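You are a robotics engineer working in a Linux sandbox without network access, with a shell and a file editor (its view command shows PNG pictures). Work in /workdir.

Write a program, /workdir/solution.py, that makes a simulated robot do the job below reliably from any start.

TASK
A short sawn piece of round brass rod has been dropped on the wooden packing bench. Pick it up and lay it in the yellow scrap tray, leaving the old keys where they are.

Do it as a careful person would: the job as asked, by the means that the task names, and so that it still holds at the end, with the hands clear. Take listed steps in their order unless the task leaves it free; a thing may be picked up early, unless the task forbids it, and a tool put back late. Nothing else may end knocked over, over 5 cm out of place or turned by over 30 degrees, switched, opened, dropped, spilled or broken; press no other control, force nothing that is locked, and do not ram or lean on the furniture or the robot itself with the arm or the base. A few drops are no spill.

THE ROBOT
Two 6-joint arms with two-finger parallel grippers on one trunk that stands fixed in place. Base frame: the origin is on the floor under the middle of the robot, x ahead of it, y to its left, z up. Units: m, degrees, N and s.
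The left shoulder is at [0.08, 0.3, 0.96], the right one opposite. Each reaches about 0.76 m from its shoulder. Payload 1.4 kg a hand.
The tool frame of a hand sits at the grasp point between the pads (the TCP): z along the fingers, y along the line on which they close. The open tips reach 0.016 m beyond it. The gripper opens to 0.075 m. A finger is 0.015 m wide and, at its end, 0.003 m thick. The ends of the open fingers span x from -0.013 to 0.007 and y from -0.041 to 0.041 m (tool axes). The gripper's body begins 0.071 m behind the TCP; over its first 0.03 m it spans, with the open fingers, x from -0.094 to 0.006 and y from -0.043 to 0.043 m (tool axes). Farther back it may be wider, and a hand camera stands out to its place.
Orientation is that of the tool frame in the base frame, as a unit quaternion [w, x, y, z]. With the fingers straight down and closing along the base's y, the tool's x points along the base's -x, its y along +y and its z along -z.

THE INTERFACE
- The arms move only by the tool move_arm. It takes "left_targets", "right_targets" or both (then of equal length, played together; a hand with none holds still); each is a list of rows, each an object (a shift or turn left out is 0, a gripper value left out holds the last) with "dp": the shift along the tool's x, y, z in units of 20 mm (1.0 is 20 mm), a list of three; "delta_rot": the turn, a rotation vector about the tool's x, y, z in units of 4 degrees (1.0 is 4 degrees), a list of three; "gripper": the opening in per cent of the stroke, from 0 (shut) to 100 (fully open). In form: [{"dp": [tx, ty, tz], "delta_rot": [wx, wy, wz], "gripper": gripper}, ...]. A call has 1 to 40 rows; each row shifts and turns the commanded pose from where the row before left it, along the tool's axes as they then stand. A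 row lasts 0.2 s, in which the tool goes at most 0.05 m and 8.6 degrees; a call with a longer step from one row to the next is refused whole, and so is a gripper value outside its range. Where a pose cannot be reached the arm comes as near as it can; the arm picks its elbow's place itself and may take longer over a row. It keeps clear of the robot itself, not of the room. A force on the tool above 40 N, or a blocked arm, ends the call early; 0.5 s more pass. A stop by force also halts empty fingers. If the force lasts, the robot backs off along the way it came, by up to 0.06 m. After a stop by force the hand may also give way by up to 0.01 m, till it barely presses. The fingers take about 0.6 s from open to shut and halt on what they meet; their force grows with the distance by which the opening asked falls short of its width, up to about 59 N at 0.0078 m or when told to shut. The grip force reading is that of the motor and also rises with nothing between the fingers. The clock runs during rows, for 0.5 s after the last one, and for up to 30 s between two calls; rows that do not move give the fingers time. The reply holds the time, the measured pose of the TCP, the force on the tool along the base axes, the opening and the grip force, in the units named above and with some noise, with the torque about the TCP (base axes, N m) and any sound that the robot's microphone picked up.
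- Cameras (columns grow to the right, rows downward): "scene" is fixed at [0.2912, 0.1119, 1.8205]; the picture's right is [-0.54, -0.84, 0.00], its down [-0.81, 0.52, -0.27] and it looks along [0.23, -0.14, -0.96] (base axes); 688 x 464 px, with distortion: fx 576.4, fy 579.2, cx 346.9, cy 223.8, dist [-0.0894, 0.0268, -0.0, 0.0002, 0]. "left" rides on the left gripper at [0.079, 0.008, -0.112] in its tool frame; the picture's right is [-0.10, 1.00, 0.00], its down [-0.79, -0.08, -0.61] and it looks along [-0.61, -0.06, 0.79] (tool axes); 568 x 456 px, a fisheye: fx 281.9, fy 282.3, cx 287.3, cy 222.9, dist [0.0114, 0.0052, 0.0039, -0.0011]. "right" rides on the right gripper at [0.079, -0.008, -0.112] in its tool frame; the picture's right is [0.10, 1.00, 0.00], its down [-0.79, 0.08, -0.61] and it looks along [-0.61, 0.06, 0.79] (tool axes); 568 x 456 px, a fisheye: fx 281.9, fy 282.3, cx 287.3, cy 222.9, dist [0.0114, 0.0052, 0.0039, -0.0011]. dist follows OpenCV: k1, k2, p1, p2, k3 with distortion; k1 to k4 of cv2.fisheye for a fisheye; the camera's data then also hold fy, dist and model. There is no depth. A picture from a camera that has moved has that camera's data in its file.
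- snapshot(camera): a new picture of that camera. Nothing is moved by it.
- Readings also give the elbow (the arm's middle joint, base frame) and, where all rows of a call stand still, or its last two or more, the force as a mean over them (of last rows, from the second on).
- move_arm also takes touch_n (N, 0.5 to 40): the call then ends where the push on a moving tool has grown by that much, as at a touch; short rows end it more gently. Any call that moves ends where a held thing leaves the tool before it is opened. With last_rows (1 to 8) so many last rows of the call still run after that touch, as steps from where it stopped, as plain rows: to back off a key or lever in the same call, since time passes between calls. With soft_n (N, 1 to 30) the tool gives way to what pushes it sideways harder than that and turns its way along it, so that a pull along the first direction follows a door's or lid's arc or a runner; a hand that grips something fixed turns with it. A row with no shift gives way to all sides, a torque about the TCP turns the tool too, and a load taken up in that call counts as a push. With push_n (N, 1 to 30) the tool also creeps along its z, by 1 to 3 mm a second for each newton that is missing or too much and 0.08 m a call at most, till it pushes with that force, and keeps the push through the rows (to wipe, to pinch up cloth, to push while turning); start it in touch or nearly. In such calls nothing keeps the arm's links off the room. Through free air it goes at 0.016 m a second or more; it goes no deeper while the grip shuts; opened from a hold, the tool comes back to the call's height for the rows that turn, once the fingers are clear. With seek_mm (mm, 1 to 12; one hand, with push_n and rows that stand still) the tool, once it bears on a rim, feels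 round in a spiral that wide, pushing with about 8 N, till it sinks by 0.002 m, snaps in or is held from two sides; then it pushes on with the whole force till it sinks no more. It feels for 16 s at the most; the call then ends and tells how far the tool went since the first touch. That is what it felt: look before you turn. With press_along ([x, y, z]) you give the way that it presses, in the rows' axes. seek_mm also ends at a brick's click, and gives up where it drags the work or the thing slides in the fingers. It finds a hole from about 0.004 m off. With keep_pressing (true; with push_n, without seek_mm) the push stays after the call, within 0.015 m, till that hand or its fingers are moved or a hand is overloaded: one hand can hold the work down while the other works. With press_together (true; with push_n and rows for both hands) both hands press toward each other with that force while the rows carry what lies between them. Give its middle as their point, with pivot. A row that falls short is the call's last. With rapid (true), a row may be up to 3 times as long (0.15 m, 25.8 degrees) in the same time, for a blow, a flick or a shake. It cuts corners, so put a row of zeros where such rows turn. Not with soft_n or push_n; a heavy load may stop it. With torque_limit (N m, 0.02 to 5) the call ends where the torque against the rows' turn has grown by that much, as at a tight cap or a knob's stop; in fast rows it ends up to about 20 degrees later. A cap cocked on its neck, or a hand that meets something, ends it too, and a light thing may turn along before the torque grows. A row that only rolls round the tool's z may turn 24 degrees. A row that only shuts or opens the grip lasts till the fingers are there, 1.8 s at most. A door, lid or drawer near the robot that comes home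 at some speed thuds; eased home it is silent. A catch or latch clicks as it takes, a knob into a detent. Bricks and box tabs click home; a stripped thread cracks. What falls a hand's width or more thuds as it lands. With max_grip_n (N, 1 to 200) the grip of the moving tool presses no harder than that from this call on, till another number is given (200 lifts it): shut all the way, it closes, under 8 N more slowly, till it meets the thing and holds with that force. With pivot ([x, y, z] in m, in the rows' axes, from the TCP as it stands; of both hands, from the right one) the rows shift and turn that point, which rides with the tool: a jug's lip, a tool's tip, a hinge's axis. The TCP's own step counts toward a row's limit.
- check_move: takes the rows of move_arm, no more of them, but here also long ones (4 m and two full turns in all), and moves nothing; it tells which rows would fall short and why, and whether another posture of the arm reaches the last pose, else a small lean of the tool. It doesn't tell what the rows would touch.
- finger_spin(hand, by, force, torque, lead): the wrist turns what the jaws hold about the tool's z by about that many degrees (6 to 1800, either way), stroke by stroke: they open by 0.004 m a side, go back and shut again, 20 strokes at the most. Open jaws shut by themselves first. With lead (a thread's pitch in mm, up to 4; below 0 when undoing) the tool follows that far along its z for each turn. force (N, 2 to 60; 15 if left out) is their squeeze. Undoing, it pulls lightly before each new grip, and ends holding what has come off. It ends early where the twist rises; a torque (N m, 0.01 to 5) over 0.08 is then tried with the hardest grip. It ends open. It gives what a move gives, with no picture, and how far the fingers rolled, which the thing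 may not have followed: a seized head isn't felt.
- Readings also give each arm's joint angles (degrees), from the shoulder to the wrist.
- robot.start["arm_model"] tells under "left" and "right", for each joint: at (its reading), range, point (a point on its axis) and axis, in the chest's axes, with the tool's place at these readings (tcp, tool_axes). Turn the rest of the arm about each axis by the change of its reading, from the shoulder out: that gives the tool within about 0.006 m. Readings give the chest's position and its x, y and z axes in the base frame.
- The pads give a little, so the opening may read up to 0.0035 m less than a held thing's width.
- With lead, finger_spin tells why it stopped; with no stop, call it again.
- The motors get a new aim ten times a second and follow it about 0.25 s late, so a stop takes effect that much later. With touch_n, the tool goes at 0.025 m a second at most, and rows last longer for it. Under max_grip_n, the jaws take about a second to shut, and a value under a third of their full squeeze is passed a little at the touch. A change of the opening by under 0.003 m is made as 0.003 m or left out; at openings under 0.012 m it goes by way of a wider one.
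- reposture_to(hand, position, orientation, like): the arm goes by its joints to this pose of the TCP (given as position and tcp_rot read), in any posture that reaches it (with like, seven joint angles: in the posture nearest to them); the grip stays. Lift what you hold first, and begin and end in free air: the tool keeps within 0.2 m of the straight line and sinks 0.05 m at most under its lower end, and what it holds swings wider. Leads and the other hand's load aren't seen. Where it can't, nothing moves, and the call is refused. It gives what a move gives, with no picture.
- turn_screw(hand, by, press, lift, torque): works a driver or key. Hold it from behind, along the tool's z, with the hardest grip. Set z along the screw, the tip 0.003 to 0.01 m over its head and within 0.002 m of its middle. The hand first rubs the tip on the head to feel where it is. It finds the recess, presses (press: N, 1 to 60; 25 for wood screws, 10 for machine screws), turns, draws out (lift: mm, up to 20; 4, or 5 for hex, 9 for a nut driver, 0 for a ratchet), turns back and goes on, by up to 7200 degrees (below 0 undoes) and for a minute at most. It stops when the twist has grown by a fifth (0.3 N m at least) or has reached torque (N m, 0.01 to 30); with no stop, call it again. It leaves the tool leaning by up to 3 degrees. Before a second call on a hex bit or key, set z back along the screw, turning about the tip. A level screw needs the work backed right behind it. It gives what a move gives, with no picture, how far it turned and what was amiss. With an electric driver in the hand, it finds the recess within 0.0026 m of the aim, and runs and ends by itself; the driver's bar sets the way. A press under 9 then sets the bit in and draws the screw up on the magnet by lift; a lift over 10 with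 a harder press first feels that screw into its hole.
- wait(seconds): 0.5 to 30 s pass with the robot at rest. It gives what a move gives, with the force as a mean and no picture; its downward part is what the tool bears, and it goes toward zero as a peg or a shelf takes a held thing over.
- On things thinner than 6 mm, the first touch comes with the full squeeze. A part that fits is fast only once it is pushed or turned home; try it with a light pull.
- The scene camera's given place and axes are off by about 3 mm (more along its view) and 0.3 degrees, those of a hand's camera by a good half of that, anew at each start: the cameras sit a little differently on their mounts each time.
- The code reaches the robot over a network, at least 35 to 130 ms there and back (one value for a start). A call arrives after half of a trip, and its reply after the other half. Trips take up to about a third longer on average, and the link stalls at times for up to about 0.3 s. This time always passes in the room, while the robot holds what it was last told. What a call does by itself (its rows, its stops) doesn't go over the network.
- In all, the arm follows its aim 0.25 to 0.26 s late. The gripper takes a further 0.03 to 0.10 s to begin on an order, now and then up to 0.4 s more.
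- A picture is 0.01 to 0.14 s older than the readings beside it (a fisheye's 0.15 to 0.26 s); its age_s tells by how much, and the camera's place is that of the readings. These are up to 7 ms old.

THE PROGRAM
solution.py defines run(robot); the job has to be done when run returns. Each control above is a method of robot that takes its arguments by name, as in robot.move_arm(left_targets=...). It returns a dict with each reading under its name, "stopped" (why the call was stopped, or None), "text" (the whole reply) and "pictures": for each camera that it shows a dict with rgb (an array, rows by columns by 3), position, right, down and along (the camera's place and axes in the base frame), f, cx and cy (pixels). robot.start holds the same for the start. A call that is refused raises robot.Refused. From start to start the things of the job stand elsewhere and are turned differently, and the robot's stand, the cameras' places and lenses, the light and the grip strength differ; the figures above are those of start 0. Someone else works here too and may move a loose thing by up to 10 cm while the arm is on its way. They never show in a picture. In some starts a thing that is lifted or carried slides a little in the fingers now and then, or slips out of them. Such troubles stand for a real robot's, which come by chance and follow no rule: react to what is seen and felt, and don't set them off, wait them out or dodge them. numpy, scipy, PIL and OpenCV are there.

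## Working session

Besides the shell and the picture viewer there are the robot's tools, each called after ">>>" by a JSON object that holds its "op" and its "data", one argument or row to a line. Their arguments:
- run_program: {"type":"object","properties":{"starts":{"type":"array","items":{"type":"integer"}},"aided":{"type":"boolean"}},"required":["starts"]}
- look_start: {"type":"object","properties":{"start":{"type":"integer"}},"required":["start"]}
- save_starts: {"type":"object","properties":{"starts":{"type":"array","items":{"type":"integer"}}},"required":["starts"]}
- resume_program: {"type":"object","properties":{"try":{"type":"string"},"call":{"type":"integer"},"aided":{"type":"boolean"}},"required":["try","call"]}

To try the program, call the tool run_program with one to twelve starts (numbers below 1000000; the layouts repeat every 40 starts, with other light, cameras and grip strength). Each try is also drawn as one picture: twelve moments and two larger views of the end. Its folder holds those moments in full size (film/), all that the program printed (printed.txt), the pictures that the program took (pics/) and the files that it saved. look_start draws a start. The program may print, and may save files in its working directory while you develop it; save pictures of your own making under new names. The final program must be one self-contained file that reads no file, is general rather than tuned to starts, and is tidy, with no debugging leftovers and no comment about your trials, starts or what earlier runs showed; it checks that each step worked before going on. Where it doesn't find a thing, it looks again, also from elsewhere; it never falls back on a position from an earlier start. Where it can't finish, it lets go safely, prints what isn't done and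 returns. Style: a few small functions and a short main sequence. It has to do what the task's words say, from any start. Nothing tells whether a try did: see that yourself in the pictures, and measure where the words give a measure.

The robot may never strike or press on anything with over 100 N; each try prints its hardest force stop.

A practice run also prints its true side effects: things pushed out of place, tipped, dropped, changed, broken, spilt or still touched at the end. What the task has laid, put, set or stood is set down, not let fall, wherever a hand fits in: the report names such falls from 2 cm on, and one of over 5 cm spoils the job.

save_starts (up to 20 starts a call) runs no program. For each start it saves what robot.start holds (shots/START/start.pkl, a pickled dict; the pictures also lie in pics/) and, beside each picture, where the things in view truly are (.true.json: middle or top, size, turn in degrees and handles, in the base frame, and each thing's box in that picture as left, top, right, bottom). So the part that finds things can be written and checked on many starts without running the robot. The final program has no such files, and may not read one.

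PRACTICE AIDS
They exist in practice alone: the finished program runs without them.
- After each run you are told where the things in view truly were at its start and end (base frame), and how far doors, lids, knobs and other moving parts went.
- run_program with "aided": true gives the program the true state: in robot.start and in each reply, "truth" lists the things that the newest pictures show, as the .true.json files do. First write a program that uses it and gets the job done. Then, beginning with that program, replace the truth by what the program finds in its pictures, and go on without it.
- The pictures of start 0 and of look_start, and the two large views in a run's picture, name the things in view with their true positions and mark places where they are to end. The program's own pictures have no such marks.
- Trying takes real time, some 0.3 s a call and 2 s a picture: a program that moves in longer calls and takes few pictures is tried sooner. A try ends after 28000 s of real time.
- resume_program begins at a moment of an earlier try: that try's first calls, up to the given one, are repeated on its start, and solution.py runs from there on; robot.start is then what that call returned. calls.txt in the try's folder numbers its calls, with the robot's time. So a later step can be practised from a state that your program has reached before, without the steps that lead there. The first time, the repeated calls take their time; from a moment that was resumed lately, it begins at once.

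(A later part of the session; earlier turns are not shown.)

View /workdir/pics/n0.png

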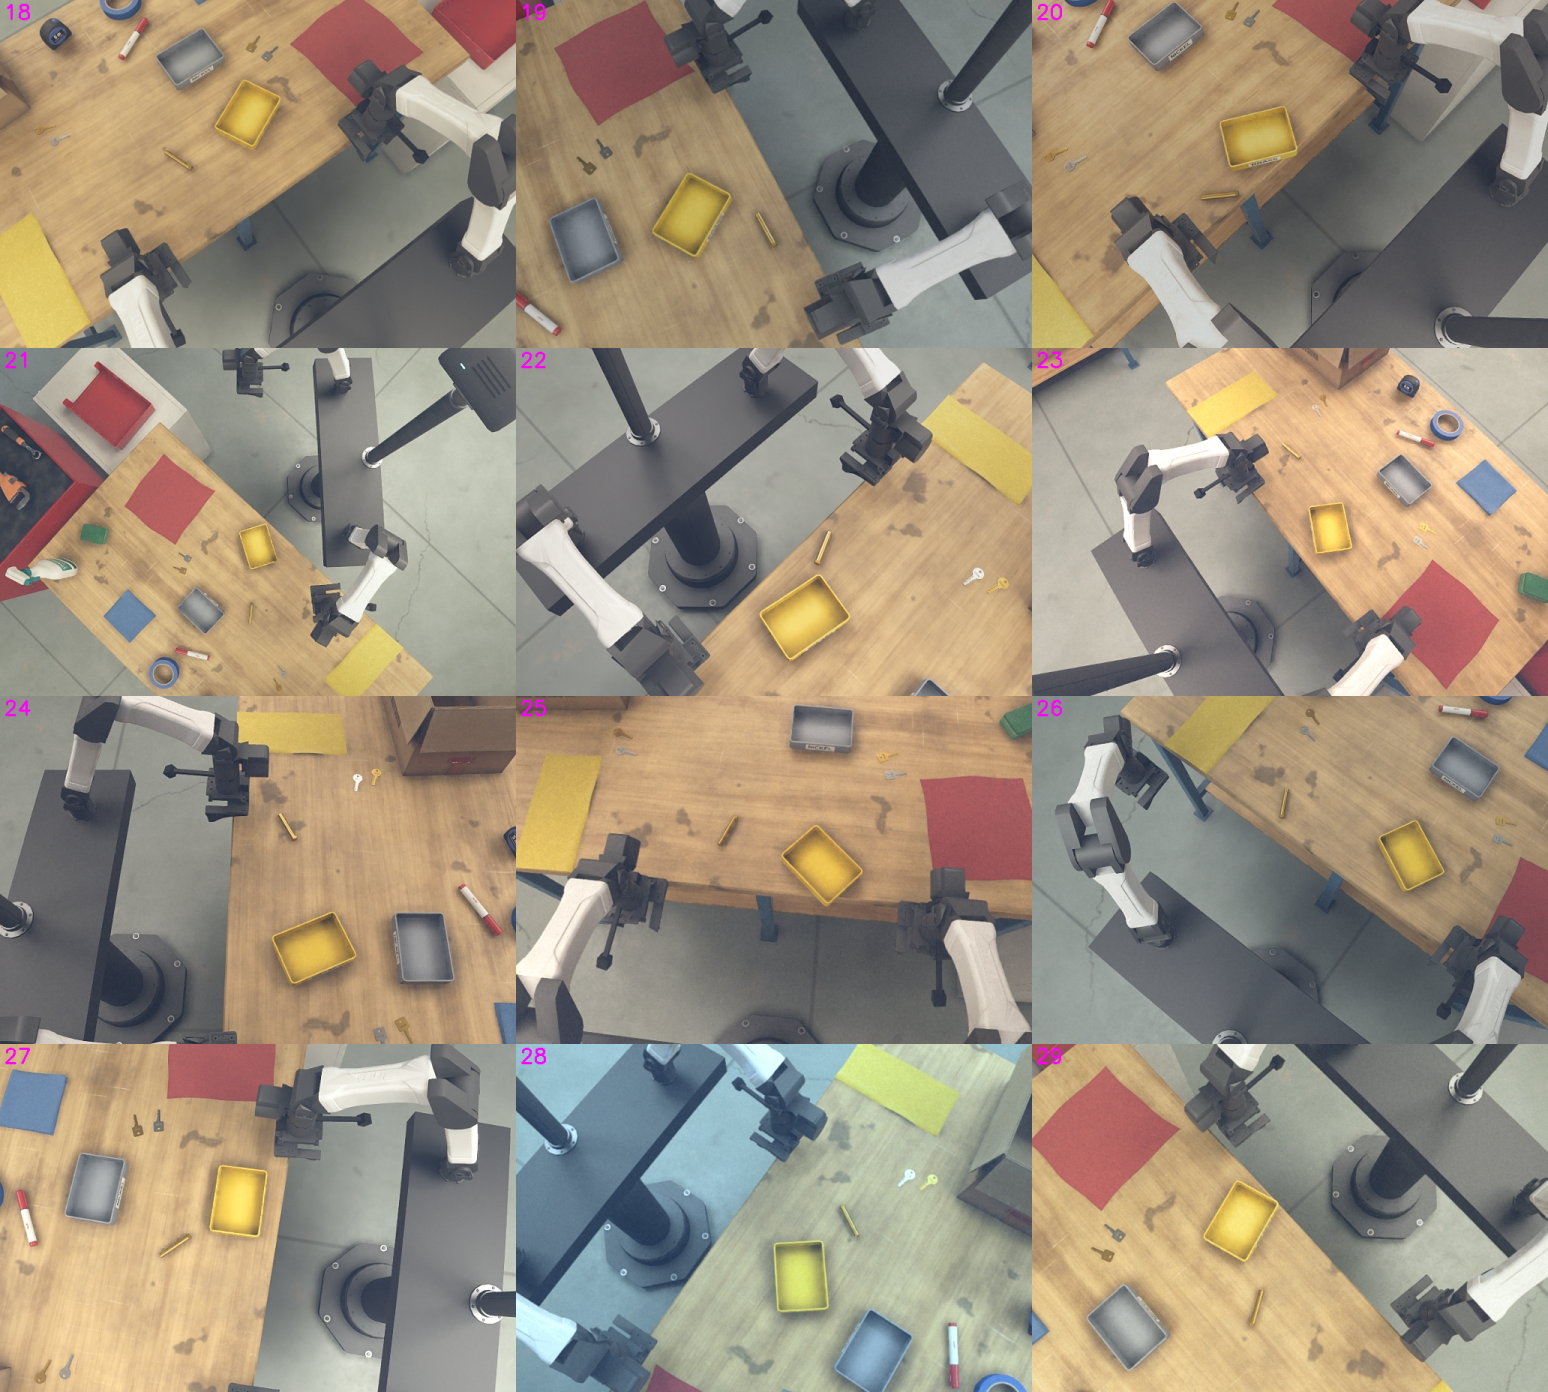

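View /workdir/pics/n1.png

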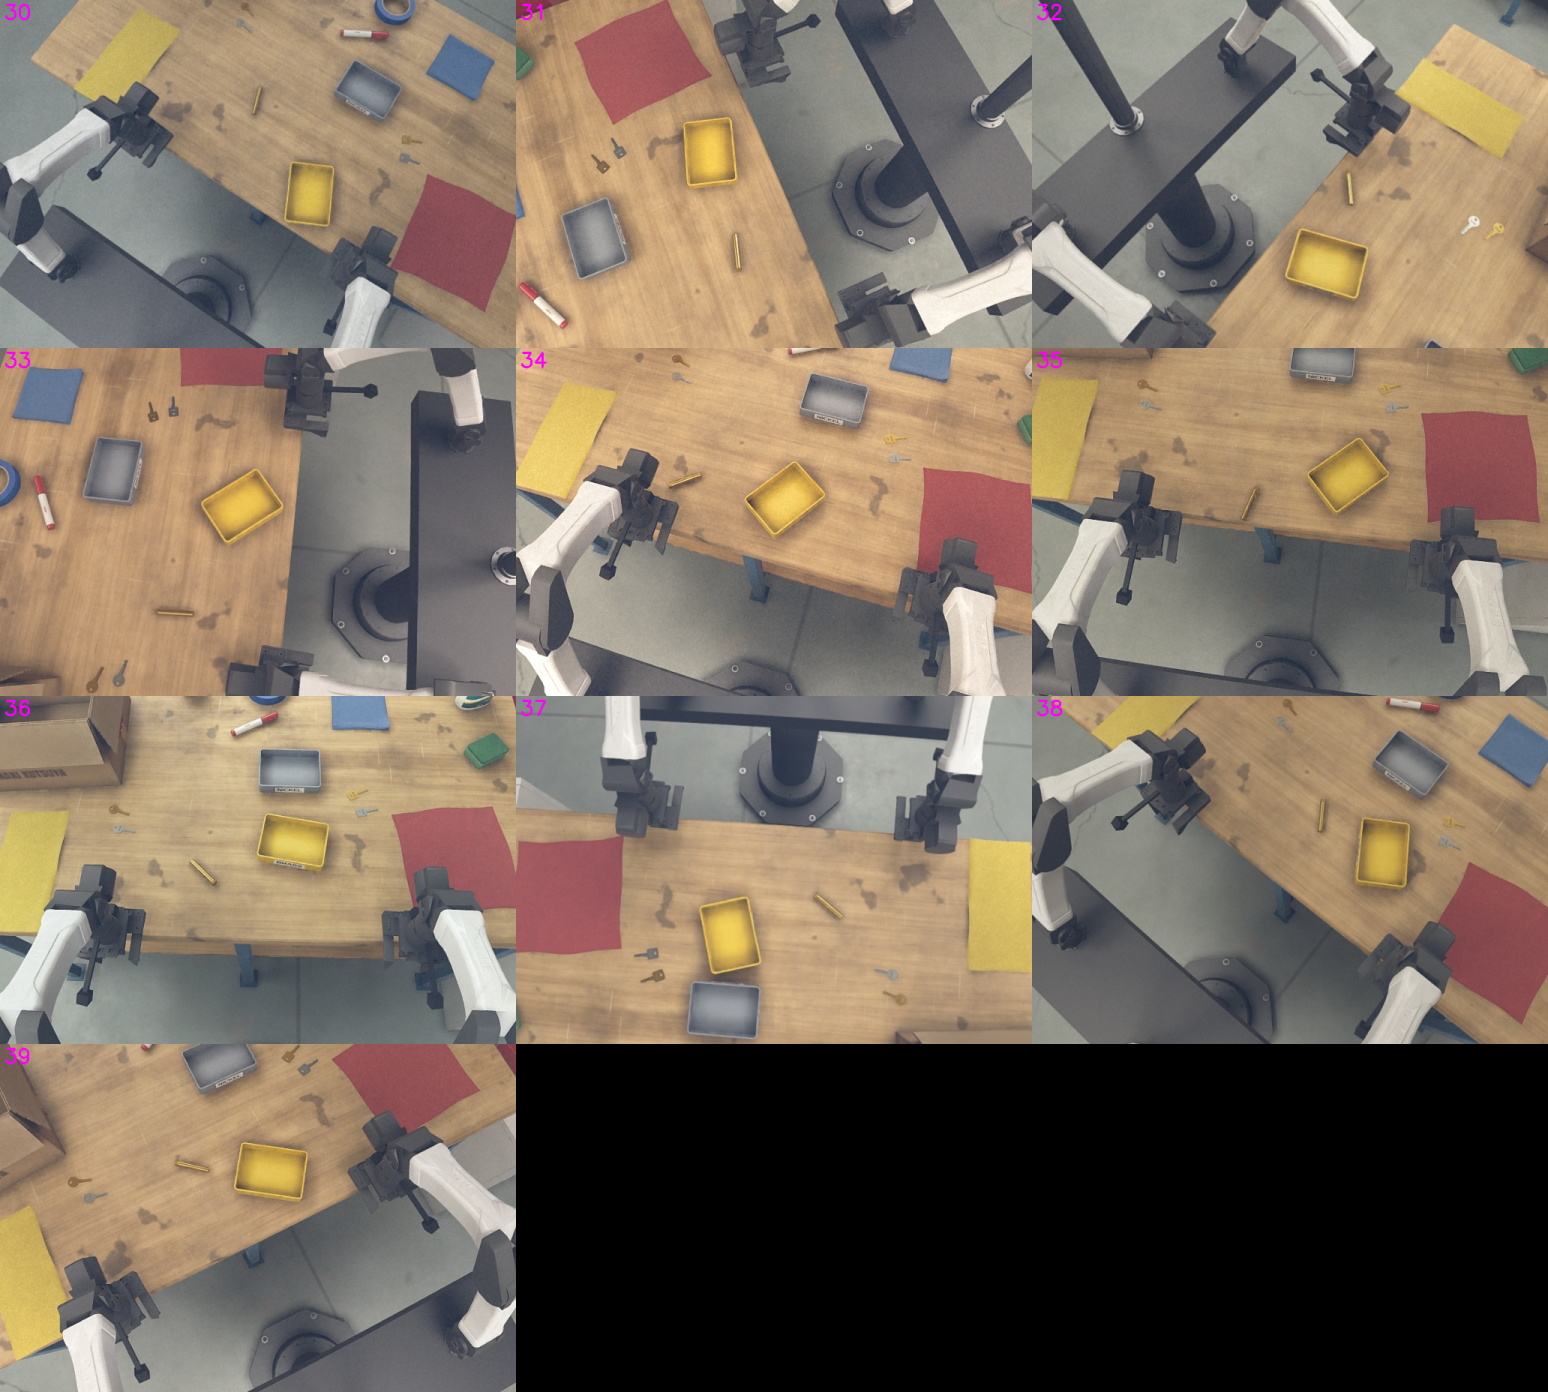

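```bash
cd /workdir; python3 -c "
import json,pickle,numpy as np,cv2
for i in range(40):
    d=pickle.load(open(f'shots/{i}/start.pkl','rb'))
    if abs(d['left_position'][1]-0.3)>0.01 or abs(d['right_position'][1]+0.3)>0.01 or abs(d['left_position'][0]-0.397)>0.01 or abs(d['right_position'][0]-0.397)>0.01: print(i,d['text'])
    print(i,d['pictures']['scene']['position'],d['pictures']['scene']['f'],d['pictures']['scene']['model'],d['pictures']['scene']['rgb'].shape, d['pictures']['left']['f'],d['pictures']['left']['model'],d['pictures']['left']['rgb'].shape)
"
mkdir -p dev; cat > dev/kin.py <<'E'
import numpy as np, pickle
from scipy.spatial.transform import Rotation as Rot
def fk_model(m,q,chest=np.array([0,0,0.96])):
    R=np.eye(3); t=np.zeros(3); pts=[]
    for at,p,a,qq in zip(m['at'],m['point'],m['axis'],q):
        p=np.array(p);a=np.array(a,float)
        pts.append((R@p+t+chest,R@a))
        if np.linalg.norm(a)<.5: continue
        Q=Rot.from_rotvec(a/np.linalg.norm(a)*np.radians(qq-at)).as_matrix()
        t=t+R@(p-Q@p); R=R@Q
    return R@np.array(m['tcp'])+t+chest, R@np.array(m['tool_axes']).T, pts
if __name__=='__main__':
    np.set_printoptions(precision=4,suppress=True)
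    for s in (0,21):
      d=pickle.load(open(f'shots/{s}/start.pkl','rb'))
      for h in ('left','right'):
        m=d['arm_model'][h]
        for q in ([0,0,0,90,0,90,0],[10,0,0,90,0,100,0],[0,0,0,90,0,90,10]):
            p,R,pts=fk_model(m,q); print(s,h,q,p,R[:,0],R[:,2]); 
            if q[0]==0 and q[-1]==0: print(np.array([np.r_[a,b] for a,b in pts]))
E
python3 dev/kin.py
```

```text
0 [0.2912 0.1119 1.8205] 576.4 radial (464, 688, 3) 281.9 fisheye (456, 568, 3)
1 [0.2505 0.0468 1.812 ] 560.2 radial (464, 688, 3) 281.9 fisheye (456, 568, 3)
2 [0.33   0.0281 1.8784] 584.9 radial (464, 688, 3) 281.9 fisheye (456, 568, 3)
3 [0.3473 0.1655 1.8261] 480.8 radial (464, 688, 3) 281.9 fisheye (456, 568, 3)
4 [0.2991 0.0658 1.8207] 584.9 radial (464, 688, 3) 281.9 fisheye (456, 568, 3)
5 [0.3421 0.127  1.8449] 467.2 radial (464, 688, 3) 281.9 fisheye (456, 568, 3)
6 [0.2872 0.1712 1.8057] 472.5 radial (464, 688, 3) 281.9 fisheye (456, 568, 3)
7 [ 0.2801 -0.1594  1.8051] 465.0 radial (464, 688, 3) 281.9 fisheye (456, 568, 3)
8 [0.2657 0.1387 2.1679] 584.9 radial (464, 688, 3) 281.9 fisheye (456, 568, 3)
9 [ 0.2503 -0.093   1.8068] 547.2 radial (464, 688, 3) 281.9 fisheye (456, 568, 3)
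10 [0.3526 0.062  1.8323] 584.9 radial (464, 688, 3) 281.9 fisheye (456, 568, 3)
11 [0.2282 0.1652 1.7867] 531.4 radial (464, 688, 3) 281.9 fisheye (456, 568, 3)
12 [ 0.2226 -0.1478  1.7908] 498.4 radial (464, 688, 3) 281.9 fisheye (456, 568, 3)
13 [0.3264 0.0627 1.8388] 584.9 radial (464, 688, 3) 281.9 fisheye (456, 568, 3)
14 [ 0.3001 -0.0762  1.8243] 554.5 radial (464, 688, 3) 281.9 fisheye (456, 568, 3)
15 [0.5856 0.1666 1.8542] 584.9 radial (464, 688, 3) 281.9 fisheye (456, 568, 3)
16 [0.3476 0.1461 1.8198] 584.9 radial (464, 688, 3) 281.9 fisheye (456, 568, 3)
17 [0.309  0.1704 1.8115] 584.9 radial (464, 688, 3) 281.9 fisheye (456, 568, 3)
18 [0.2938 0.1246 1.8155] 535.3 radial (464, 688, 3) 281.9 fisheye (456, 568, 3)
19 [0.5827 0.2533 1.8056] 584.9 radial (464, 688, 3) 281.9 fisheye (456, 568, 3)
20 [0.2186 0.2052 1.7786] 584.9 radial (464, 688, 3) 281.9 fisheye (456, 568, 3)
21 t: 0.0
left_position: [0.1571, 0.5344, 0.9812]
left_tcp_rot: [-0.008, -0.001, 1.0, -0.003]
left_wrist_force: [1.1, -0.4, -0.6]
left_wrist_torque: [0.0, -0.02, 0.0]
left_gripper_width: 0.0749
left_gripper_force: 0.0
left_joint angles: [-58.6, 0.9, 0.0, 103.6, 76.2, 90.6, -58.4]
left_elbow: [0.0731, 0.321, 1.224]
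right_position: [0.3966, -0.3008, 0.8841]
right_tcp_rot: [-0.001, 0.0, 1.0, 0.003]
right_wrist_force: [-0.4, 0.8, -0.7]
right_wrist_torque: [0.01, -0.01, 0.0]
right_gripper_width: 0.0749
right_gripper_force: 0.1
right_joint angles: [-0.2, 26.8, 0.0, 93.4, 59.9, 89.7, -0.2]
right_elbow: [0.199, -0.301, 1.1959]
chest position: [0.0002, 0.0001, 0.9601]
chest axes: [[1.0, 0.0, 0.0], [0.0, 1.0, 0.0], [0.0, 0.0, 1.0]]
21 [0.4182 0.287  2.0349] 393.6 radial (464, 688, 3) 281.9 fisheye (456, 568, 3)
22 [ 0.6559 -0.2346  1.7714] 584.9 radial (464, 688, 3) 281.9 fisheye (456, 568, 3)
23 [ 0.2997 -0.1468  1.847 ] 431.0 radial (464, 688, 3) 281.9 fisheye (456, 568, 3)
24 [ 0.5241 -0.3167  1.7998] 584.9 radial (464, 688, 3) 281.9 fisheye (456, 568, 3)
25 [ 0.2608 -0.0178  1.8135] 584.9 radial (464, 688, 3) 281.9 fisheye (456, 568, 3)
26 t: 0.0
left_position: [0.287, 0.5717, 0.893]
left_tcp_rot: [0.002, -0.003, 1.0, 0.009]
left_wrist_force: [-0.2, -0.9, -0.6]
left_wrist_torque: [0.0, 0.02, 0.02]
left_gripper_width: 0.0749
left_gripper_force: 0.2
left_joint angles: [-44.8, 26.1, 0.0, 92.2, 60.8, 90.6, -44.6]
left_elbow: [0.1572, 0.396, 1.1971]
right_position: [0.3977, -0.3012, 0.8845]
right_tcp_rot: [0.002, -0.001, 1.0, 0.001]
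right_wrist_force: [-1.1, -0.8, -0.3]
right_wrist_torque: [0.0, 0.01, 0.03]
right_gripper_width: 0.0749
right_gripper_force: 0.1
right_joint angles: [-0.2, 26.8, 0.0, 93.3, 59.7, 89.9, -0.3]
right_elbow: [0.199, -0.3002, 1.196]
chest position: [-0.0, -0.0001, 0.9599]
chest axes: [[1.0, 0.0, 0.0], [0.0, 1.0, 0.0], [0.0, 0.0, 1.0]]
26 [ 2.011e-01 -1.600e-03  1.946e+00] 584.9 radial (464, 688, 3) 281.9 fisheye (456, 568, 3)
27 [0.4661 0.069  1.8483] 584.9 radial (464, 688, 3) 281.9 fisheye (456, 568, 3)
28 [ 0.6948 -0.1188  1.858 ] 584.9 radial (464, 688, 3) 281.9 fisheye (456, 568, 3)
29 [0.6291 0.0864 1.8489] 584.9 radial (464, 688, 3) 281.9 fisheye (456, 568, 3)
30 [ 0.363  -0.0889  1.8347] 505.6 radial (464, 688, 3) 281.9 fisheye (456, 568, 3)
31 [0.6007 0.1924 1.8301] 584.9 radial (464, 688, 3) 281.9 fisheye (456, 568, 3)
32 [ 0.6583 -0.2185  1.7837] 584.9 radial (464, 688, 3) 281.9 fisheye (456, 568, 3)
33 [0.4943 0.2456 1.8162] 584.9 radial (464, 688, 3) 281.9 fisheye (456, 568, 3)
34 [ 0.2389 -0.0457  1.8065] 584.9 radial (464, 688, 3) 281.9 fisheye (456, 568, 3)
35 [ 0.3159 -0.0134  1.8266] 584.9 radial (464, 688, 3) 281.9 fisheye (456, 568, 3)
36 [ 0.2301 -0.0066  1.8032] 584.9 radial (464, 688, 3) 281.9 fisheye (456, 568, 3)
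37 [ 0.7148 -0.0052  1.8742] 584.9 radial (464, 688, 3) 281.9 fisheye (456, 568, 3)
38 [ 0.3004 -0.1477  1.816 ] 568.7 radial (464, 688, 3) 281.9 fisheye (456, 568, 3)
39 [0.331  0.0485 1.8315] 584.9 radial (464, 688, 3) 281.9 fisheye (456, 568, 3)
0 left [0, 0, 0, 90, 0, 90, 0] [0.5653 0.3    1.24  ] [-0.0001 -0.     -1.    ] [ 1.      0.     -0.0001]
[[ 0.06    0.3     0.9191  0.      0.     -1.    ]
 [ 0.08    0.3     0.96   -0.      1.      0.    ]
 [ 0.08    0.3     0.96    0.      0.      0.    ]
 [ 0.08    0.3     1.224  -0.      1.      0.    ]
 [ 0.325   0.3     1.284  -0.      1.      0.    ]
 [ 0.399   0.3001  1.3235 -0.     -0.      1.    ]
 [ 0.4343  0.3     1.284  -1.     -0.      0.0001]]
0 left [10, 0, 0, 90, 0, 100, 0] [0.5602 0.2411 1.24  ] [-0.0001 -0.     -1.    ] [ 1.      0.     -0.0001]
0 left [0, 0, 0, 90, 0, 90, 10] [0.5653 0.2924 1.2407] [-0.0001 -0.1737 -0.9848] [ 1.      0.     -0.0001]
0 right [0, 0, 0, 90, 0, 90, 0] [ 0.5653 -0.3     1.2401] [ 0.0001 -0.0001 -1.    ] [1.     0.     0.0001]
[[ 0.06   -0.3     0.9191  0.      0.      1.    ]
 [ 0.08   -0.3     0.96    0.      1.      0.    ]
 [ 0.08   -0.3     0.96    0.      0.      0.    ]
 [ 0.08   -0.3     1.224   0.      1.     -0.    ]
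 [ 0.325  -0.3     1.284   0.      1.     -0.    ]
 [ 0.399  -0.3     1.3235 -0.      0.     -1.    ]
 [ 0.4343 -0.3     1.2841  1.      0.      0.0001]]
0 right [10, 0, 0, 90, 0, 100, 0] [ 0.5602 -0.2411  1.2401] [ 0.0001 -0.0001 -1.    ] [1.     0.     0.0001]
0 right [0, 0, 0, 90, 0, 90, 10] [ 0.5653 -0.2924  1.2408] [ 0.0001  0.1735 -0.9848] [1.     0.     0.0001]
21 left [0, 0, 0, 90, 0, 90, 0] [0.5653 0.3    1.2399] [-0.0001 -0.0001 -1.    ] [ 1.     -0.     -0.0001]
[[ 0.06    0.3     0.9191  0.      0.     -1.    ]
 [ 0.08    0.2999  0.96    0.0001  1.0001  0.    ]
 [ 0.08    0.2999  0.96    0.      0.      0.    ]
 [ 0.08    0.3     1.224   0.0001  1.0001 -0.    ]
 [ 0.3251  0.2999  1.2839  0.0001  1.0001  0.    ]
 [ 0.399   0.2999  1.3234  0.0001  0.      1.    ]
 [ 0.4343  0.3     1.2839 -1.      0.      0.0001]]
21 left [10, 0, 0, 90, 0, 100, 0] [0.5601 0.2412 1.2399] [-0.0001 -0.     -1.    ] [ 1.     -0.     -0.0001]
21 left [0, 0, 0, 90, 0, 90, 10] [0.5653 0.2924 1.2406] [-0.0001 -0.1737 -0.9848] [ 1.     -0.     -0.0001]
21 right [0, 0, 0, 90, 0, 90, 0] [ 0.5653 -0.3     1.2399] [ 0.     -0.0001 -1.    ] [1.     0.0001 0.    ]
[[ 0.06   -0.3     0.9191  0.      0.      1.    ]
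 [ 0.08   -0.3     0.96    0.      1.      0.    ]
 [ 0.08   -0.3     0.96    0.      0.      0.    ]
 [ 0.08   -0.3     1.224   0.      1.     -0.    ]
 [ 0.325  -0.2999  1.284   0.      1.      0.    ]
 [ 0.399  -0.3     1.3235  0.0001 -0.     -1.    ]
 [ 0.4343 -0.3     1.2839  1.      0.0001  0.    ]]
21 right [10, 0, 0, 90, 0, 100, 0] [ 0.5601 -0.2411  1.2399] [ 0. -0. -1.] [1.     0.0001 0.    ]
21 right [0, 0, 0, 90, 0, 90, 10] [ 0.5653 -0.2924  1.2406] [ 0.      0.1736 -0.9848] [1.     0.0001 0.    ]
```

```bash
cd /workdir; cat > dev/ik.py <<'E'
import numpy as np
from scipy.spatial.transform import Rotation as Rot
UP=np.array([0,0,1.])
L1,L2,OFF=0.264,np.hypot(.245,.06),np.degrees(np.arctan2(.06,.245))
def ik(side,p,R):
    """returns (wrist distance, q1,q2,e,q4,q5,q6) vectorised; unmirrored signs"""
    x,z=R[...,0],R[...,2]
    P=p-0.1663*z-0.044*x-np.array([0.06,0.3*side,0.96])
    az=np.arctan2(P[...,1],P[...,0])
    r=np.stack([np.cos(az),np.sin(az),0*az],-1); n=np.stack([-np.sin(az),np.cos(az),0*az],-1)
    zr,zn=(z*r).sum(-1),(z*n).sum(-1)
    pitch=np.arctan2(-z[...,2],zr)
    q5=np.arcsin(np.clip(zn,-1,1))
    u5=r*np.sin(pitch)[...,None]+UP*np.cos(pitch)[...,None]
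    q6=np.arctan2((R[...,1]*u5).sum(-1),-(x*u5).sum(-1))
    wr=np.hypot(P[...,0],P[...,1])-0.02-0.074*np.cos(pitch); wz=P[...,2]+0.074*np.sin(pitch)
    d=np.hypot(wr,wz)
    bend=np.arccos(np.clip((d*d-L1*L1-L2*L2)/(2*L1*L2),-1,1))
    q2=np.arctan2(wr,wz)-np.arctan2(L2*np.sin(bend),L1+L2*np.cos(bend))
    e=np.degrees(bend)+OFF
    q4=np.degrees(pitch-q2)-e+90
    return d,np.degrees(az),np.degrees(q2),e,q4,np.degrees(q5),np.degrees(q6)
def frames(yaw,al,be):
    a=np.array([np.cos(yaw),np.sin(yaw),0]); n=np.array([-np.sin(yaw),np.cos(yaw),0])
    R0=np.column_stack([-a,n,-UP])
    return (Rot.from_rotvec(np.outer(np.radians(be),a))*Rot.from_rotvec(np.outer(-np.radians(al),n))).as_matrix()@R0
if __name__=='__main__':
    import json,pickle
    from kin import fk_model
    d=pickle.load(open('shots/0/start.pkl','rb'))
    for h,s in(('left',1),('right',-1)):
        p,R,_=fk_model(d['arm_model'][h],[20,50,0,50,40,120,70]); print(np.round(ik(s,p,R),2))
    A,B,S=[g.ravel() for g in np.meshgrid(np.arange(-65,66,2.5),np.arange(-65,66,2.5),[-.022,0,.022])]
    body=np.array([[x,y,z] for x in(-.094,.006) for y in(-.043,.043) for z in(-.071,-.101)])
    def best(c,yaw,side,cc=0.025,bc=0.008,dm=0.509):
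        out=None
        for f in(0,np.pi):
            R=frames(yaw+f,A,B); a=np.array([np.cos(yaw),np.sin(yaw),0])
            p=c+S[:,None]*a; p[:,2]=0.888
            dd,_,q2,e,q4,q5,q6=ik(side,p,R)
            cam=p[:,2]+R[:,2]@np.array([.079,.008*side,-.112])-0.88
            bz=(p[:,2,None]+R[:,2]@body.T).min(1)-0.88
            ok=(dd<dm)&(abs(q4)<84)&(abs(q5)<80)&(abs(q6)<112)&(cam>cc)&(bz>bc)
            cost=abs(B)*3+abs(A)+abs(S)*300+1e6*~ok
            i=cost.argmin()
            if ok[i] and(out is None or cost[i]<out[0]): out=(cost[i],A[i],B[i],S[i],q5[i],q6[i],cam[i]*1000,bz[i]*1000)
        return None if out is None else 'a%4.0f b%4.0f s%6.3f q5%4.0f q6%5.0f cam%3.0f body%3.0f'%out[1:]
    for i in range(40):
        t=json.load(open(f'shots/{i}/pics/000_scene.true.json'))['things']
        r=[x for x in t if x['name']=='plug follower'][0]
        print(i,'L',best(np.array(r['centre']),np.radians(r['yaw']),1),' | R',best(np.array(r['centre']),np.radians(r['yaw']),-1))
E
cd /workdir; PYTHONPATH=dev python3 dev/ik.py
```

```text
[  0.49 -19.99  50.03  49.95  40.03  30.   -70.  ]
[  0.49  20.    50.02  49.97  40.   -30.    69.99]
0 L a  48 b  25 s-0.022 q5  -5 q6   36 cam 27 body 29  | R None
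1 L a   5 b   0 s 0.000 q5   4 q6  -46 cam113 body 78  | R a  45 b   0 s 0.000 q5 -11 q6   11 cam 31 body 54
2 L a  20 b   0 s 0.000 q5  12 q6  -34 cam 86 body 73  | R None
3 L a  40 b   0 s 0.000 q5 -20 q6   25 cam 43 body 59  | R a   0 b  28 s 0.000 q5   4 q6   83 cam104 body 51
4 L a   0 b   0 s 0.000 q5   0 q6   42 cam120 body 79  | R a   0 b  45 s 0.000 q5  -9 q6   99 cam 82 body 28
5 L None  | R None
6 L a  20 b   0 s 0.000 q5  -6 q6   17 cam 86 body 73  | R a   0 b -18 s 0.000 q5   1 q6  -94 cam117 body 63
7 L a  48 b   0 s 0.000 q5 -10 q6    9 cam 25 body 52  | R None
8 L a  38 b   0 s 0.000 q5  19 q6  -27 cam 49 body 61  | R a  45 b  22 s 0.022 q5  -3 q6   33 cam 26 body 34
9 L a   0 b -35 s 0.000 q5  -3 q6  -85 cam 95 body 41  | R a  48 b -35 s-0.022 q5   9 q6  -49 cam 27 body 19
10 L a  22 b   0 s 0.000 q5   9 q6  -24 cam 81 body 71  | R a  45 b  28 s 0.022 q5  -5 q6   41 cam 25 body 29
11 L a  10 b   0 s 0.000 q5  -2 q6    9 cam105 body 77  | R a   0 b -25 s 0.000 q5   6 q6 -103 cam113 body 54
12 L a  32 b   0 s 0.000 q5  -5 q6    7 cam 60 body 65  | R None
13 L a  45 b -25 s 0.022 q5  -2 q6  -32 cam 26 body 31  | R None
14 L a  30 b   0 s 0.000 q5  19 q6  -37 cam 65 body 66  | R None
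15 L a  45 b   0 s 0.000 q5 -37 q6   49 cam 31 body 54  | R None
16 L a   2 b   0 s-0.022 q5   1 q6  -19 cam116 body 79  | R a  35 b   0 s 0.000 q5 -28 q6   49 cam 54 body 63
17 L a  -5 b -30 s 0.000 q5   5 q6 -107 cam107 body 41  | R None
18 L a  48 b   0 s 0.000 q5  31 q6  -34 cam 25 body 52  | R None
19 L a  -2 b   0 s 0.000 q5  -2 q6 -111 cam123 body 75  | R a  45 b   0 s-0.022 q5  38 q6  -52 cam 31 body 54
20 L a   0 b   0 s 0.000 q5   0 q6  104 cam120 body 79  | R a  40 b   0 s 0.000 q5   4 q6   -4 cam 43 body 59
21 L a  12 b   0 s 0.000 q5   9 q6  -46 cam100 body 76  | R None
22 L a   8 b   0 s 0.000 q5  -5 q6   40 cam109 body 78  | R a  -8 b  12 s 0.000 q5   4 q6  104 cam125 body 55
23 L a   0 b -20 s 0.000 q5   2 q6  -94 cam111 body 60  | R None
24 L a  25 b   0 s 0.000 q5 -21 q6   57 cam 76 body 70  | R None
25 L a  32 b   0 s 0.000 q5  -3 q6    5 cam 60 body 65  | R a  -8 b -48 s-0.022 q5  15 q6 -111 cam 96 body 16
26 L a   0 b   0 s 0.000 q5   0 q6  -29 cam120 body 79  | R None
27 L a   0 b  42 s 0.000 q5 -12 q6  104 cam 96 body 31  | R a  48 b   0 s 0.022 q5  17 q6  -16 cam 25 body 52
28 L a  42 b   0 s 0.000 q5 -18 q6   21 cam 37 body 56  | R None
29 L a  42 b -28 s-0.022 q5  23 q6  -59 cam 30 body 31  | R None
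30 L a  48 b  -2 s-0.022 q5  27 q6  -32 cam 25 body 50  | R None
31 L a   0 b -30 s 0.000 q5   1 q6  -91 cam101 body 48  | R a  48 b -28 s-0.022 q5  17 q6  -49 cam 27 body 27
32 L a   2 b   0 s 0.000 q5  -1 q6   34 cam116 body 79  | R a   0 b  38 s 0.000 q5  -3 q6   94 cam 92 body 38
33 L a  42 b   0 s 0.000 q5  11 q6  -12 cam 37 body 56  | R None
34 L a  15 b   0 s 0.000 q5 -11 q6   48 cam 96 body 75  | R None
35 L a  15 b   0 s 0.000 q5   2 q6   -6 cam 96 body 75  | R a  45 b  12 s-0.022 q5 -34 q6   57 cam 29 body 44
36 L a -30 b   0 s 0.000 q5  29 q6  106 cam144 body 22  | R a  48 b -20 s 0.022 q5 -10 q6  -18 cam 27 body 34
37 L a   0 b  22 s 0.000 q5  -5 q6  103 cam115 body 57  | R a  48 b -20 s 0.022 q5   0 q6  -27 cam 27 body 34
38 L a -28 b  15 s-0.022 q5  20 q6  112 cam141 body 16  | R a  48 b   0 s 0.000 q5   3 q6   -3 cam 25 body 52
39 L a  -5 b  32 s 0.000 q5  -3 q6  103 cam112 body 38  | R a  48 b -25 s-0.022 q5  -3 q6  -30 cam 27 body 29
```

```bash
cd /workdir; cat > solution.py <<'E'
import numpy as np, pickle
from scipy.spatial.transform import Rotation as Rot
def pose(r,h):
    q=r[h+'_tcp_rot']; return np.array(r[h+'_position']),Rot.from_quat([*q[1:],q[0]]).as_matrix()
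def rows(p0,R0,p1,R1,g=None,step=.025,turn=6):
    w=Rot.from_matrix(R0.T@R1).as_rotvec()
    n=int(max(1,np.ceil(np.linalg.norm(p1-p0)/step),np.ceil(np.degrees(np.linalg.norm(w))/turn)))
    out=[];R=R0
    for i in range(n):
        r={'dp':(R.T@(p1-p0)/n/.02).tolist(),'delta_rot':(np.degrees(w)/n/4).tolist()}
        if g is not None:r['gripper']=g
        out.append(r);R=R@Rot.from_rotvec(w/n).as_matrix()
    return out
D=np.diag([-1.,1,-1])
def E(*a): return Rot.from_euler(*a,degrees=True).as_matrix()
def run(robot):
    cmd={h:pose(robot.start,h) for h in('left','right')}
    log=[]
    def go(h,p,R,g=None,**k):
        p=np.array(p,float)
        r=robot.move_arm(**{h+'_targets':rows(*cmd[h],p,R,g)},**k); cmd[h]=(p,R)
        pm,Rm=pose(r,h)
        print(h,p,'err mm',np.round((pm-p)*1000,1),'deg',np.round(Rot.from_matrix(Rm@R.T).as_rotvec(degrees=True),1),r[h+'_wrist_force'],r[h+'_joint angles'],r['t'],r['stopped'],list(r['pictures']))
        return r
    r=go('left',[.397,.303,1.0],D); print(r['text']); print(r.keys())
    for i in range(2): go('left',[.397,.303,1.0],D)
    go('right',[.397,-.303,1.0],D)
    go('left',[.55,.15,1.15],E('y',-90)@D)
    log.append(robot.snapshot(camera='scene')); print(log[-1]['text'],log[-1].keys())
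    go('right',[.45,-.03,1.13],E('x',60)@E('z',90)@D)
    log.append(robot.snapshot(camera='right'))
    go('left',[.6,.15,1.3],E('x',90)@E('y',-90)@D)
    log.append(robot.snapshot(camera='scene'))
    go('left',[.6,.15,1.3],E('x',90)@E('y',-90)@D,0)
    log.append(robot.snapshot(camera='scene'))
    log.append(robot.snapshot(camera='left'))
    go('left',[.6,.15,1.3],E('y',-90)@D,0)
    log.append(robot.snapshot(camera='scene'))
    go('left',[.6,.15,1.3],E('y',-90)@D,100)
    log.append(robot.snapshot(camera='scene'))
    print(robot.check_move(left_targets=[{'dp':[0,0,20]}]))
    pickle.dump(log,open('log.pkl','wb'))
E
```

```text
(no output)
```

>>> {"op": "run_program", "data": {
  "starts": [0],
  "aided": true
}}

```text
start 0: the program ran to its end; ended at 23 s after 18 calls; force stops 0; side effects: none; picture: runs/003_start0/film.png
truly, at the start (base frame, m): plug follower middle [0.733, 0.085, 0.886], turned -45.0 degrees; brass scrap tray top [0.583, -0.079, 0.883], turned 109.0 degrees; brass scrap tray middle [0.583, -0.079, 0.895], turned 109.0 degrees; shop rag middle [0.652, -0.451, 0.881], its own corners [[0.5, -0.335, 0.881], [0.533, -0.593, 0.881], [0.794, -0.563, 0.881], [0.762, -0.306, 0.883]], 100% lying open; polishing cloth middle [0.6, 0.551, 0.881], its own corners [[0.448, 0.627, 0.881], [0.449, 0.623, 0.883], [0.749, 0.623, 0.883], [0.749, 0.624, 0.881]], 52% lying open; old key middle [0.77, -0.249, 0.881], turned -76.0 degrees; old key middle [0.82, -0.229, 0.881], turned -65.0 degrees
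truly, at the end (base frame, m): plug follower middle [0.733, 0.085, 0.886], turned -45.0 degrees; brass scrap tray top [0.583, -0.079, 0.883], turned 109.0 degrees; brass scrap tray middle [0.583, -0.079, 0.895], turned 109.0 degrees
t', 'left_position', 'left_tcp_rot', 'left_wrist_force', 'left_wrist_torque', 'left_gripper_width', 'left_gripper_force', 'left_joint angles', 'left_elbow', 'right_position', 'right_tcp_rot', 'right_wrist_force', 'right_wrist_torque', 'right_gripper_width', 'right_gripper_force', 'right_joint angles', 'right_elbow', "left joints allow a turn about the tool's z of", 'chest position', 'chest axes', 'truth', 'pictures'])
left [0.397 0.303 1.   ] err mm [-0.5  0.3  0.7] deg [0.3 0.  0.1] [-4.2, 0.6, -2.5] [-0.4, 25.0, 0.0, 69.2, 85.8, 90.3, -0.3] 2.4 None []
left [0.397 0.303 1.   ] err mm [-0.5  0.3  0.8] deg [0.3 0.  0.1] [-4.3, -1.3, -1.8] [-0.4, 25.0, 0.0, 69.2, 85.8, 90.3, -0.3] 3.1 None []
right [ 0.397 -0.303  1.   ] err mm [-1.   1.2 -4.6] deg [0.1 0.8 0. ] [-5.3, -0.5, -4.6] [-0.3, 25.5, 0.0, 69.9, 85.4, 89.9, -0.3] 4.7 None []
left [0.55 0.15 1.15] err mm [0.  1.8 5.3] deg [-0.2 -0.2  0. ] [-1.1, 0.9, 2.4] [24.6, 2.4, 0.0, 107.2, -19.8, 114.6, 0.1] 8.3 None []
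taken dict_keys(['stopped', 'text', 'taken', 'truth', 'pictures'])
right [ 0.45 -0.03  1.13] err mm [ 0.3 -2.5 -0.1] deg [-0.5  0.1 -0.6] [7.0, 0.0, 4.4] [20.6, 32.7, 0.0, 39.2, 76.5, 36.6, -52.5] 12.5 None []
left [0.6  0.15 1.3 ] err mm [-2.6  0.8  1.9] deg [-0.5 -0.5 -0. ] [-4.7, 2.3, -3.0] [27.5, 19.8, 0.0, 62.6, 7.0, 117.5, -89.8] 16.2 None []
left [0.6  0.15 1.3 ] err mm [-2.2  0.3  2. ] deg [-0.3 -0.2 -0.1] [-4.6, 2.3, -4.7] [27.5, 20.1, 0.0, 61.9, 7.8, 117.5, -89.8] 17.4 None []
left [0.6  0.15 1.3 ] err mm [ 4.  -3.  -6.8] deg [ 0.5  0.6 -0.2] [-3.2, -0.3, -3.4] [22.0, 22.7, 0.0, 48.3, 19.7, 111.9, -0.3] 21.2 None []
left [0.6  0.15 1.3 ] err mm [ 3.7 -2.9 -6.3] deg [ 0.6  0.6 -0.1] [1.8, 0.1, -0.1] [22.1, 22.6, 0.0, 48.3, 19.7, 112.0, -0.3] 22.4 None []
{'stopped': None, 'text': 'left hand would fall short: row 1 (row 1: the arm is stretched; short by 0.361 m and 0.0 degrees; no clear posture reaches the last pose from here)', 'left hand would fall short': 'row 1 (row 1: the arm is stretched; short by 0.361 m and 0.0 degrees; no clear posture reaches the last pose from here)', 'truth': [{'name': 'plug follower', 'centre': [0.733, 0.085, 0.886], 'size': [0.08, 0.013, 0.013], 'yaw': -45.0, 'tilt': 0, 'foot_top_z': [0.88, 0.893]}, {'name': 'brass scrap tray', 'top': [0.583, -0.079, 0.883], 'size': [0.142, 0.102], 'yaw': 109.0}, {'name': 'brass scrap tray', 'centre': [0.583, -0.079, 0.895], 'size': [0.15, 0.11, 0.03], 'yaw': 109.0, 'tilt': 0, 'foot_top_z': [0.88, 0.91]}], 'pictures': {}}
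```

```bash
cd /workdir; ls -R runs/003_start0; head -30 runs/003_start0/printed.txt; cat runs/003_start0/calls.txt | cut -c1-200
```

```text
runs/003_start0:
calls.txt
film
film.png
log.pkl
pics
printed.txt
solution.py

runs/003_start0/film:
00_0s.png
01_8s.png
02_8s.png
03_8s.png
04_16s.png
05_16s.png
06_16s.png
07_18s.png
08_21s.png
09_22s.png
10_22s.png
11_23s.png

runs/003_start0/pics:
000_left.json
000_left.png
000_right.json
000_right.png
000_scene.json
000_scene.png
007_scene.json
007_scene.png
009_right.json
009_right.png
012_scene.json
012_scene.png
014_scene.json
014_scene.png
015_left.json
015_left.png
017_scene.json
017_scene.png
019_scene.json
019_scene.png
left [0.397 0.303 1.   ] err mm [-0.3  0.6  0.5] deg [0.3 0.  0.1] [-5.0, -0.3, -2.4] [-0.4, 25.0, 0.0, 69.2, 85.7, 90.3, -0.3] 1.6 None []
t: 1.6
left_position: [0.3967, 0.3036, 1.0005]
left_tcp_rot: [0.0, -0.001, 1.0, 0.003]
left_wrist_force: [-5.0, -0.3, -2.4]
left_wrist_torque: [0.03, -0.06, 0.02]
left_gripper_width: 0.0749
left_gripper_force: 0.1
left_joint angles: [-0.4, 25.0, 0.0, 69.2, 85.7, 90.3, -0.3]
left_elbow: [0.1921, 0.301, 1.1989]
right_position: [0.3942, -0.3014, 0.8848]
right_tcp_rot: [-0.006, -0.001, 1.0, 0.002]
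right_wrist_force: [-0.5, 0.1, -0.1]
right_wrist_torque: [-0.02, 0.02, 0.03]
right_gripper_width: 0.0749
right_gripper_force: 0.1
right_joint angles: [-0.3, 26.8, 0.0, 93.3, 60.5, 89.8, -0.3]
right_elbow: [0.199, -0.301, 1.196]
left joints allow a turn about the tool's z of: [120.0, -120.0]
chest position: [0.0001, 0.0, 0.9601]
chest axes: [[1.0, 0.0, 0.0], [0.0, 1.0, 0.0], [0.0, 0.0, 1.0]]
dict_keys(['stopped', 'text', 't', 'left_position', 'left_tcp_rot', 'left_wrist_force', 'left_wrist_torque', 'left_gripper_width', 'left_gripper_force', 'left_joint angles', 'left_elbow', 'right_position', 'right_tcp_rot', 'right_wrist_force', 'right_wrist_torque', 'right_gripper_width', 'right_gripper_force', 'right_joint angles', 'right_elbow', "left joints allow a turn about the tool's z of", 'chest position', 'chest axes', 'truth', 'pictures'])
left [0.397 0.303 1.   ] err mm [-0.5  0.3  0.7] deg [0.3 0.  0.1] [-4.2, 0.6, -2.5] [-0.4, 25.0, 0.0, 69.2, 85.8, 90.3, -0.3] 2.4 None []
left [0.397 0.303 1.   ] err mm [-0.5  0.3  0.8] deg [0.3 0.  0.1] [-4.3, -1.3, -1.8] [-0.4, 25.0, 0.0, 69.2, 85.8, 90.3, -0.3] 3.1 None []
right [ 0.397 -0.303  1.   ] err mm [-1.   1.2 -4.6] deg [0.1 0.8 0. ] [-5.3, -0.5, -4.6] [-0.3, 25.5, 0.0, 69.9, 85.4, 89.9, -0.3] 4.7 None []
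left [0.55 0.15 1.15] err mm [0.  1.8 5.3] deg [-0.2 -0.2  0. ] [-1.1, 0.9, 2.4] [24.6, 2.4, 0.0, 107.2, -19.8, 114.6, 0.1] 8.3 None []
taken dict_keys(['stopped', 'text', 'taken', 'truth', 'pictures'])
right [ 0.45 -0.03  1.13] err mm [ 0.3 -2.5 -0.1] deg [-0.5  0.1 -0.6] [7.0, 0.0, 4.4] [20.6, 32.7, 0.0, 39.2, 76.5, 36.6, -52.5] 12.5 None []
left [0.6  0.15 1.3 ] err mm [-2.6  0.8  1.9] deg [-0.5 -0.5 -0. ] [-4.7, 2.3, -3.0] [27.5, 19.8, 0.0, 62.6, 7.0, 117.5, -89.8] 16.2 None []
left [0.6  0.15 1.3 ] err mm [-2.2  0.3  2. ] deg [-0.3 -0.2 -0.1] [-4.6, 2.3, -4.7] [27.5, 20.1, 0.0, 61.9, 7.8, 117.5, -89.8] 17.4 None []
1 1.6 s move_arm
2 2.4 s move_arm
3 3.1 s move_arm
4 4.7 s move_arm
5 8.3 s move_arm
6 8.3 s snapshot
7 12.5 s move_arm
8 12.6 s snapshot
9 16.2 s move_arm
10 16.3 s snapshot
11 17.4 s move_arm
12 17.5 s snapshot
13 17.6 s snapshot
14 21.2 s move_arm
15 21.2 s snapshot
16 22.4 s move_arm
17 22.5 s snapshot
18 22.6 s check_move
```

View /workdir/runs/003_start0/film.png

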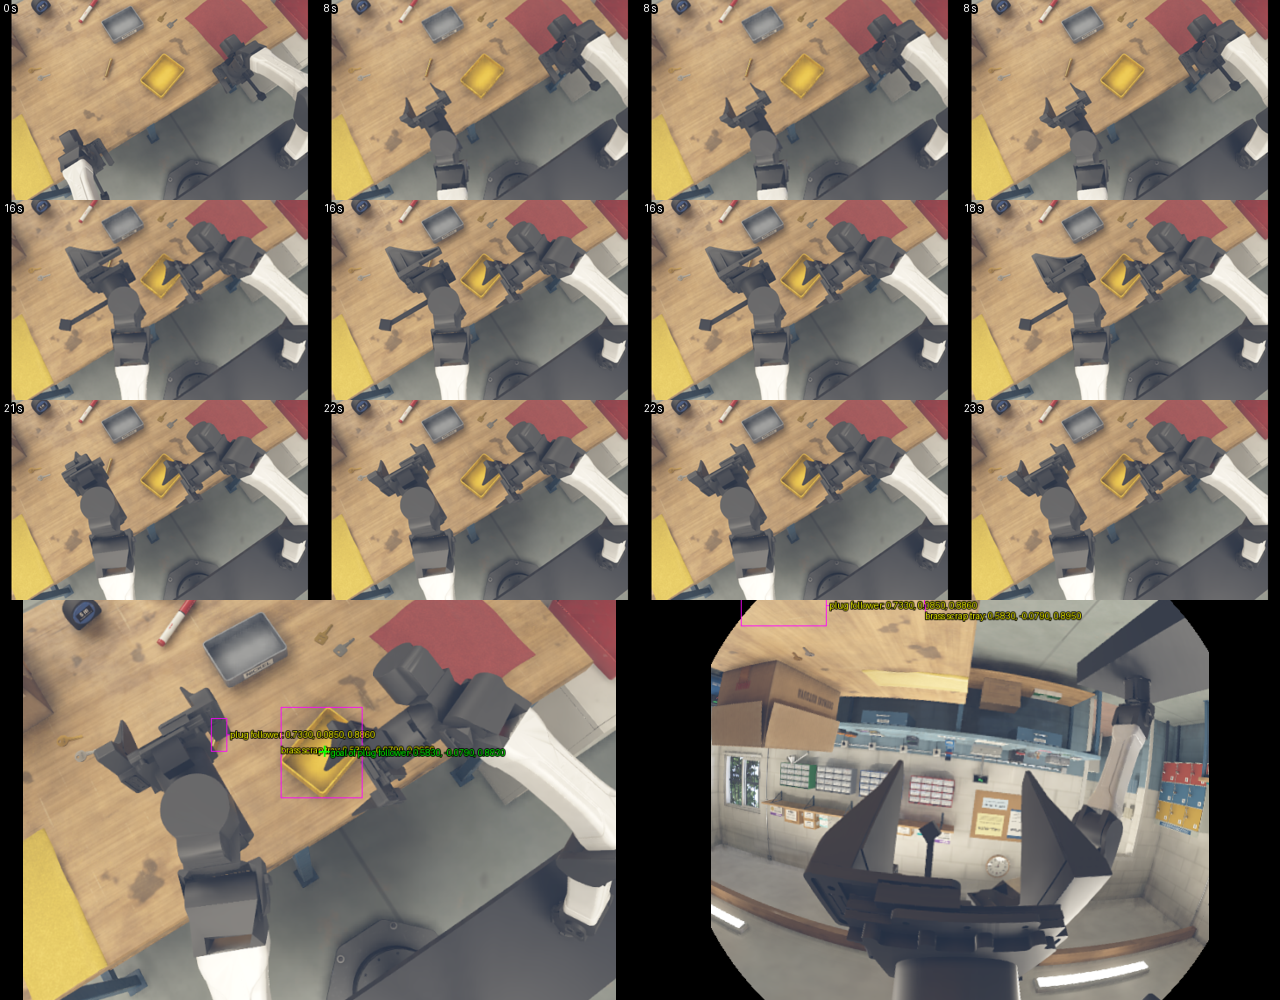

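```bash
cd /workdir; cat > dev/cam.py <<'E'
import numpy as np, cv2
def project(c,P):
    P=np.asarray(P,float)
    Rc=np.array([c['right'],c['down'],c['along']]); X=(P-np.array(c['position']))@Rc.T
    d=c['dist']
    if c['model']=='fisheye':
        r=np.hypot(X[...,0],X[...,1]); t=np.arctan2(r,X[...,2]); t2=t*t
        s=t*(1+t2*(d[0]+t2*(d[1]+t2*(d[2]+t2*d[3]))))/np.maximum(r,1e-9)
        u,v=X[...,0]*s,X[...,1]*s
    else:
        x,y=X[...,0]/X[...,2],X[...,1]/X[...,2]; r2=x*x+y*y
        s=1+r2*(d[0]+r2*(d[1]+r2*d[4]))
        u=x*s+2*d[2]*x*y+d[3]*(r2+2*x*x); v=y*s+d[2]*(r2+2*y*y)+2*d[3]*x*y
    return np.stack([u*c['f']+c['cx'],v*c['fy']+c['cy']],-1)
E
cat > dev/v1.py <<'E'
import pickle,numpy as np,cv2
from cam import *
from scipy.spatial.transform import Rotation as Rot
log=pickle.load(open('runs/003_start0/log.pkl','rb'))
D=np.diag([-1.,1,-1])
def E(*a): return Rot.from_euler(*a,degrees=True).as_matrix()
def rect(c,p,R,ax,fix):
    # rectified view on the tool plane; 0.25mm/px... axes ax
    a=np.arange(-.16,.14,.0005); z=np.arange(.04,-.26,-.0005)
    A,Z=np.meshgrid(a,z); P=np.zeros(A.shape+(3,)); P[...,ax]=A;P[...,2]=Z;P[...,1-ax]=fix
    uv=project(c,p+P@R.T).astype(np.float32)
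    im=cv2.remap(c['rgb'],uv[...,0],uv[...,1],cv2.INTER_CUBIC)
    im=(255*(im/255.)**.55).astype(np.uint8)
    for k in np.arange(-.16,.14,.02):
        u=int(round((k+.16)/.0005)); im[::4,u]=(0,255,0) if abs(k)>1e-6 else (255,0,0); cv2.putText(im,str(round(k*1000)),(u,12),0,.35,(0,0,255))
    for k in np.arange(.04,-.259,-.02):
        v=int(round((.04-k)/.0005)); im[v,::4]=(0,255,0) if abs(k)>1e-6 else (255,0,0); cv2.putText(im,str(round(k*1000)),(0,v),0,.35,(0,0,255))
    return im
o=[rect(log[3]['pictures']['scene'],np.array([.598,.15,1.302]),E('x',90)@E('y',-90)@D,0,0.),
rect(log[2]['pictures']['scene'],np.array([.598,.15,1.302]),E('x',90)@E('y',-90)@D,0,0.),
rect(log[5]['pictures']['scene'],np.array([.604,.147,1.293]),E('y',-90)@D,1,-.04),
rect(log[6]['pictures']['scene'],np.array([.604,.147,1.293]),E('y',-90)@D,1,-.04)]
cv2.imwrite('pics/hand.png',np.vstack([np.hstack(o[:2]),np.hstack(o[2:])])[...,::-1])
cv2.imwrite('pics/hand2.png',cv2.resize(np.hstack([log[1]['pictures']['right']['rgb'],log[4]['pictures']['left']['rgb']]),None,fx=1.5,fy=1.5,interpolation=cv2.INTER_CUBIC)[...,::-1])
E
PYTHONPATH=dev python3 dev/v1.py
```

```text
Traceback (most recent call last):
  File "/workdir/dev/v1.py", line 1, in <module>
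    import pickle,numpy as np,cv2
ModuleNotFoundError: No module named 'cv2'
```

View /workdir/pics/hand.png

```text
The path /workdir/pics/hand.png does not exist. Please provide a valid path.
```

View /workdir/pics/hand2.png

```text
The path /workdir/pics/hand2.png does not exist. Please provide a valid path.
```

```bash
cd /workdir; python3 dev/v1.py
```

```text
(no output)
```

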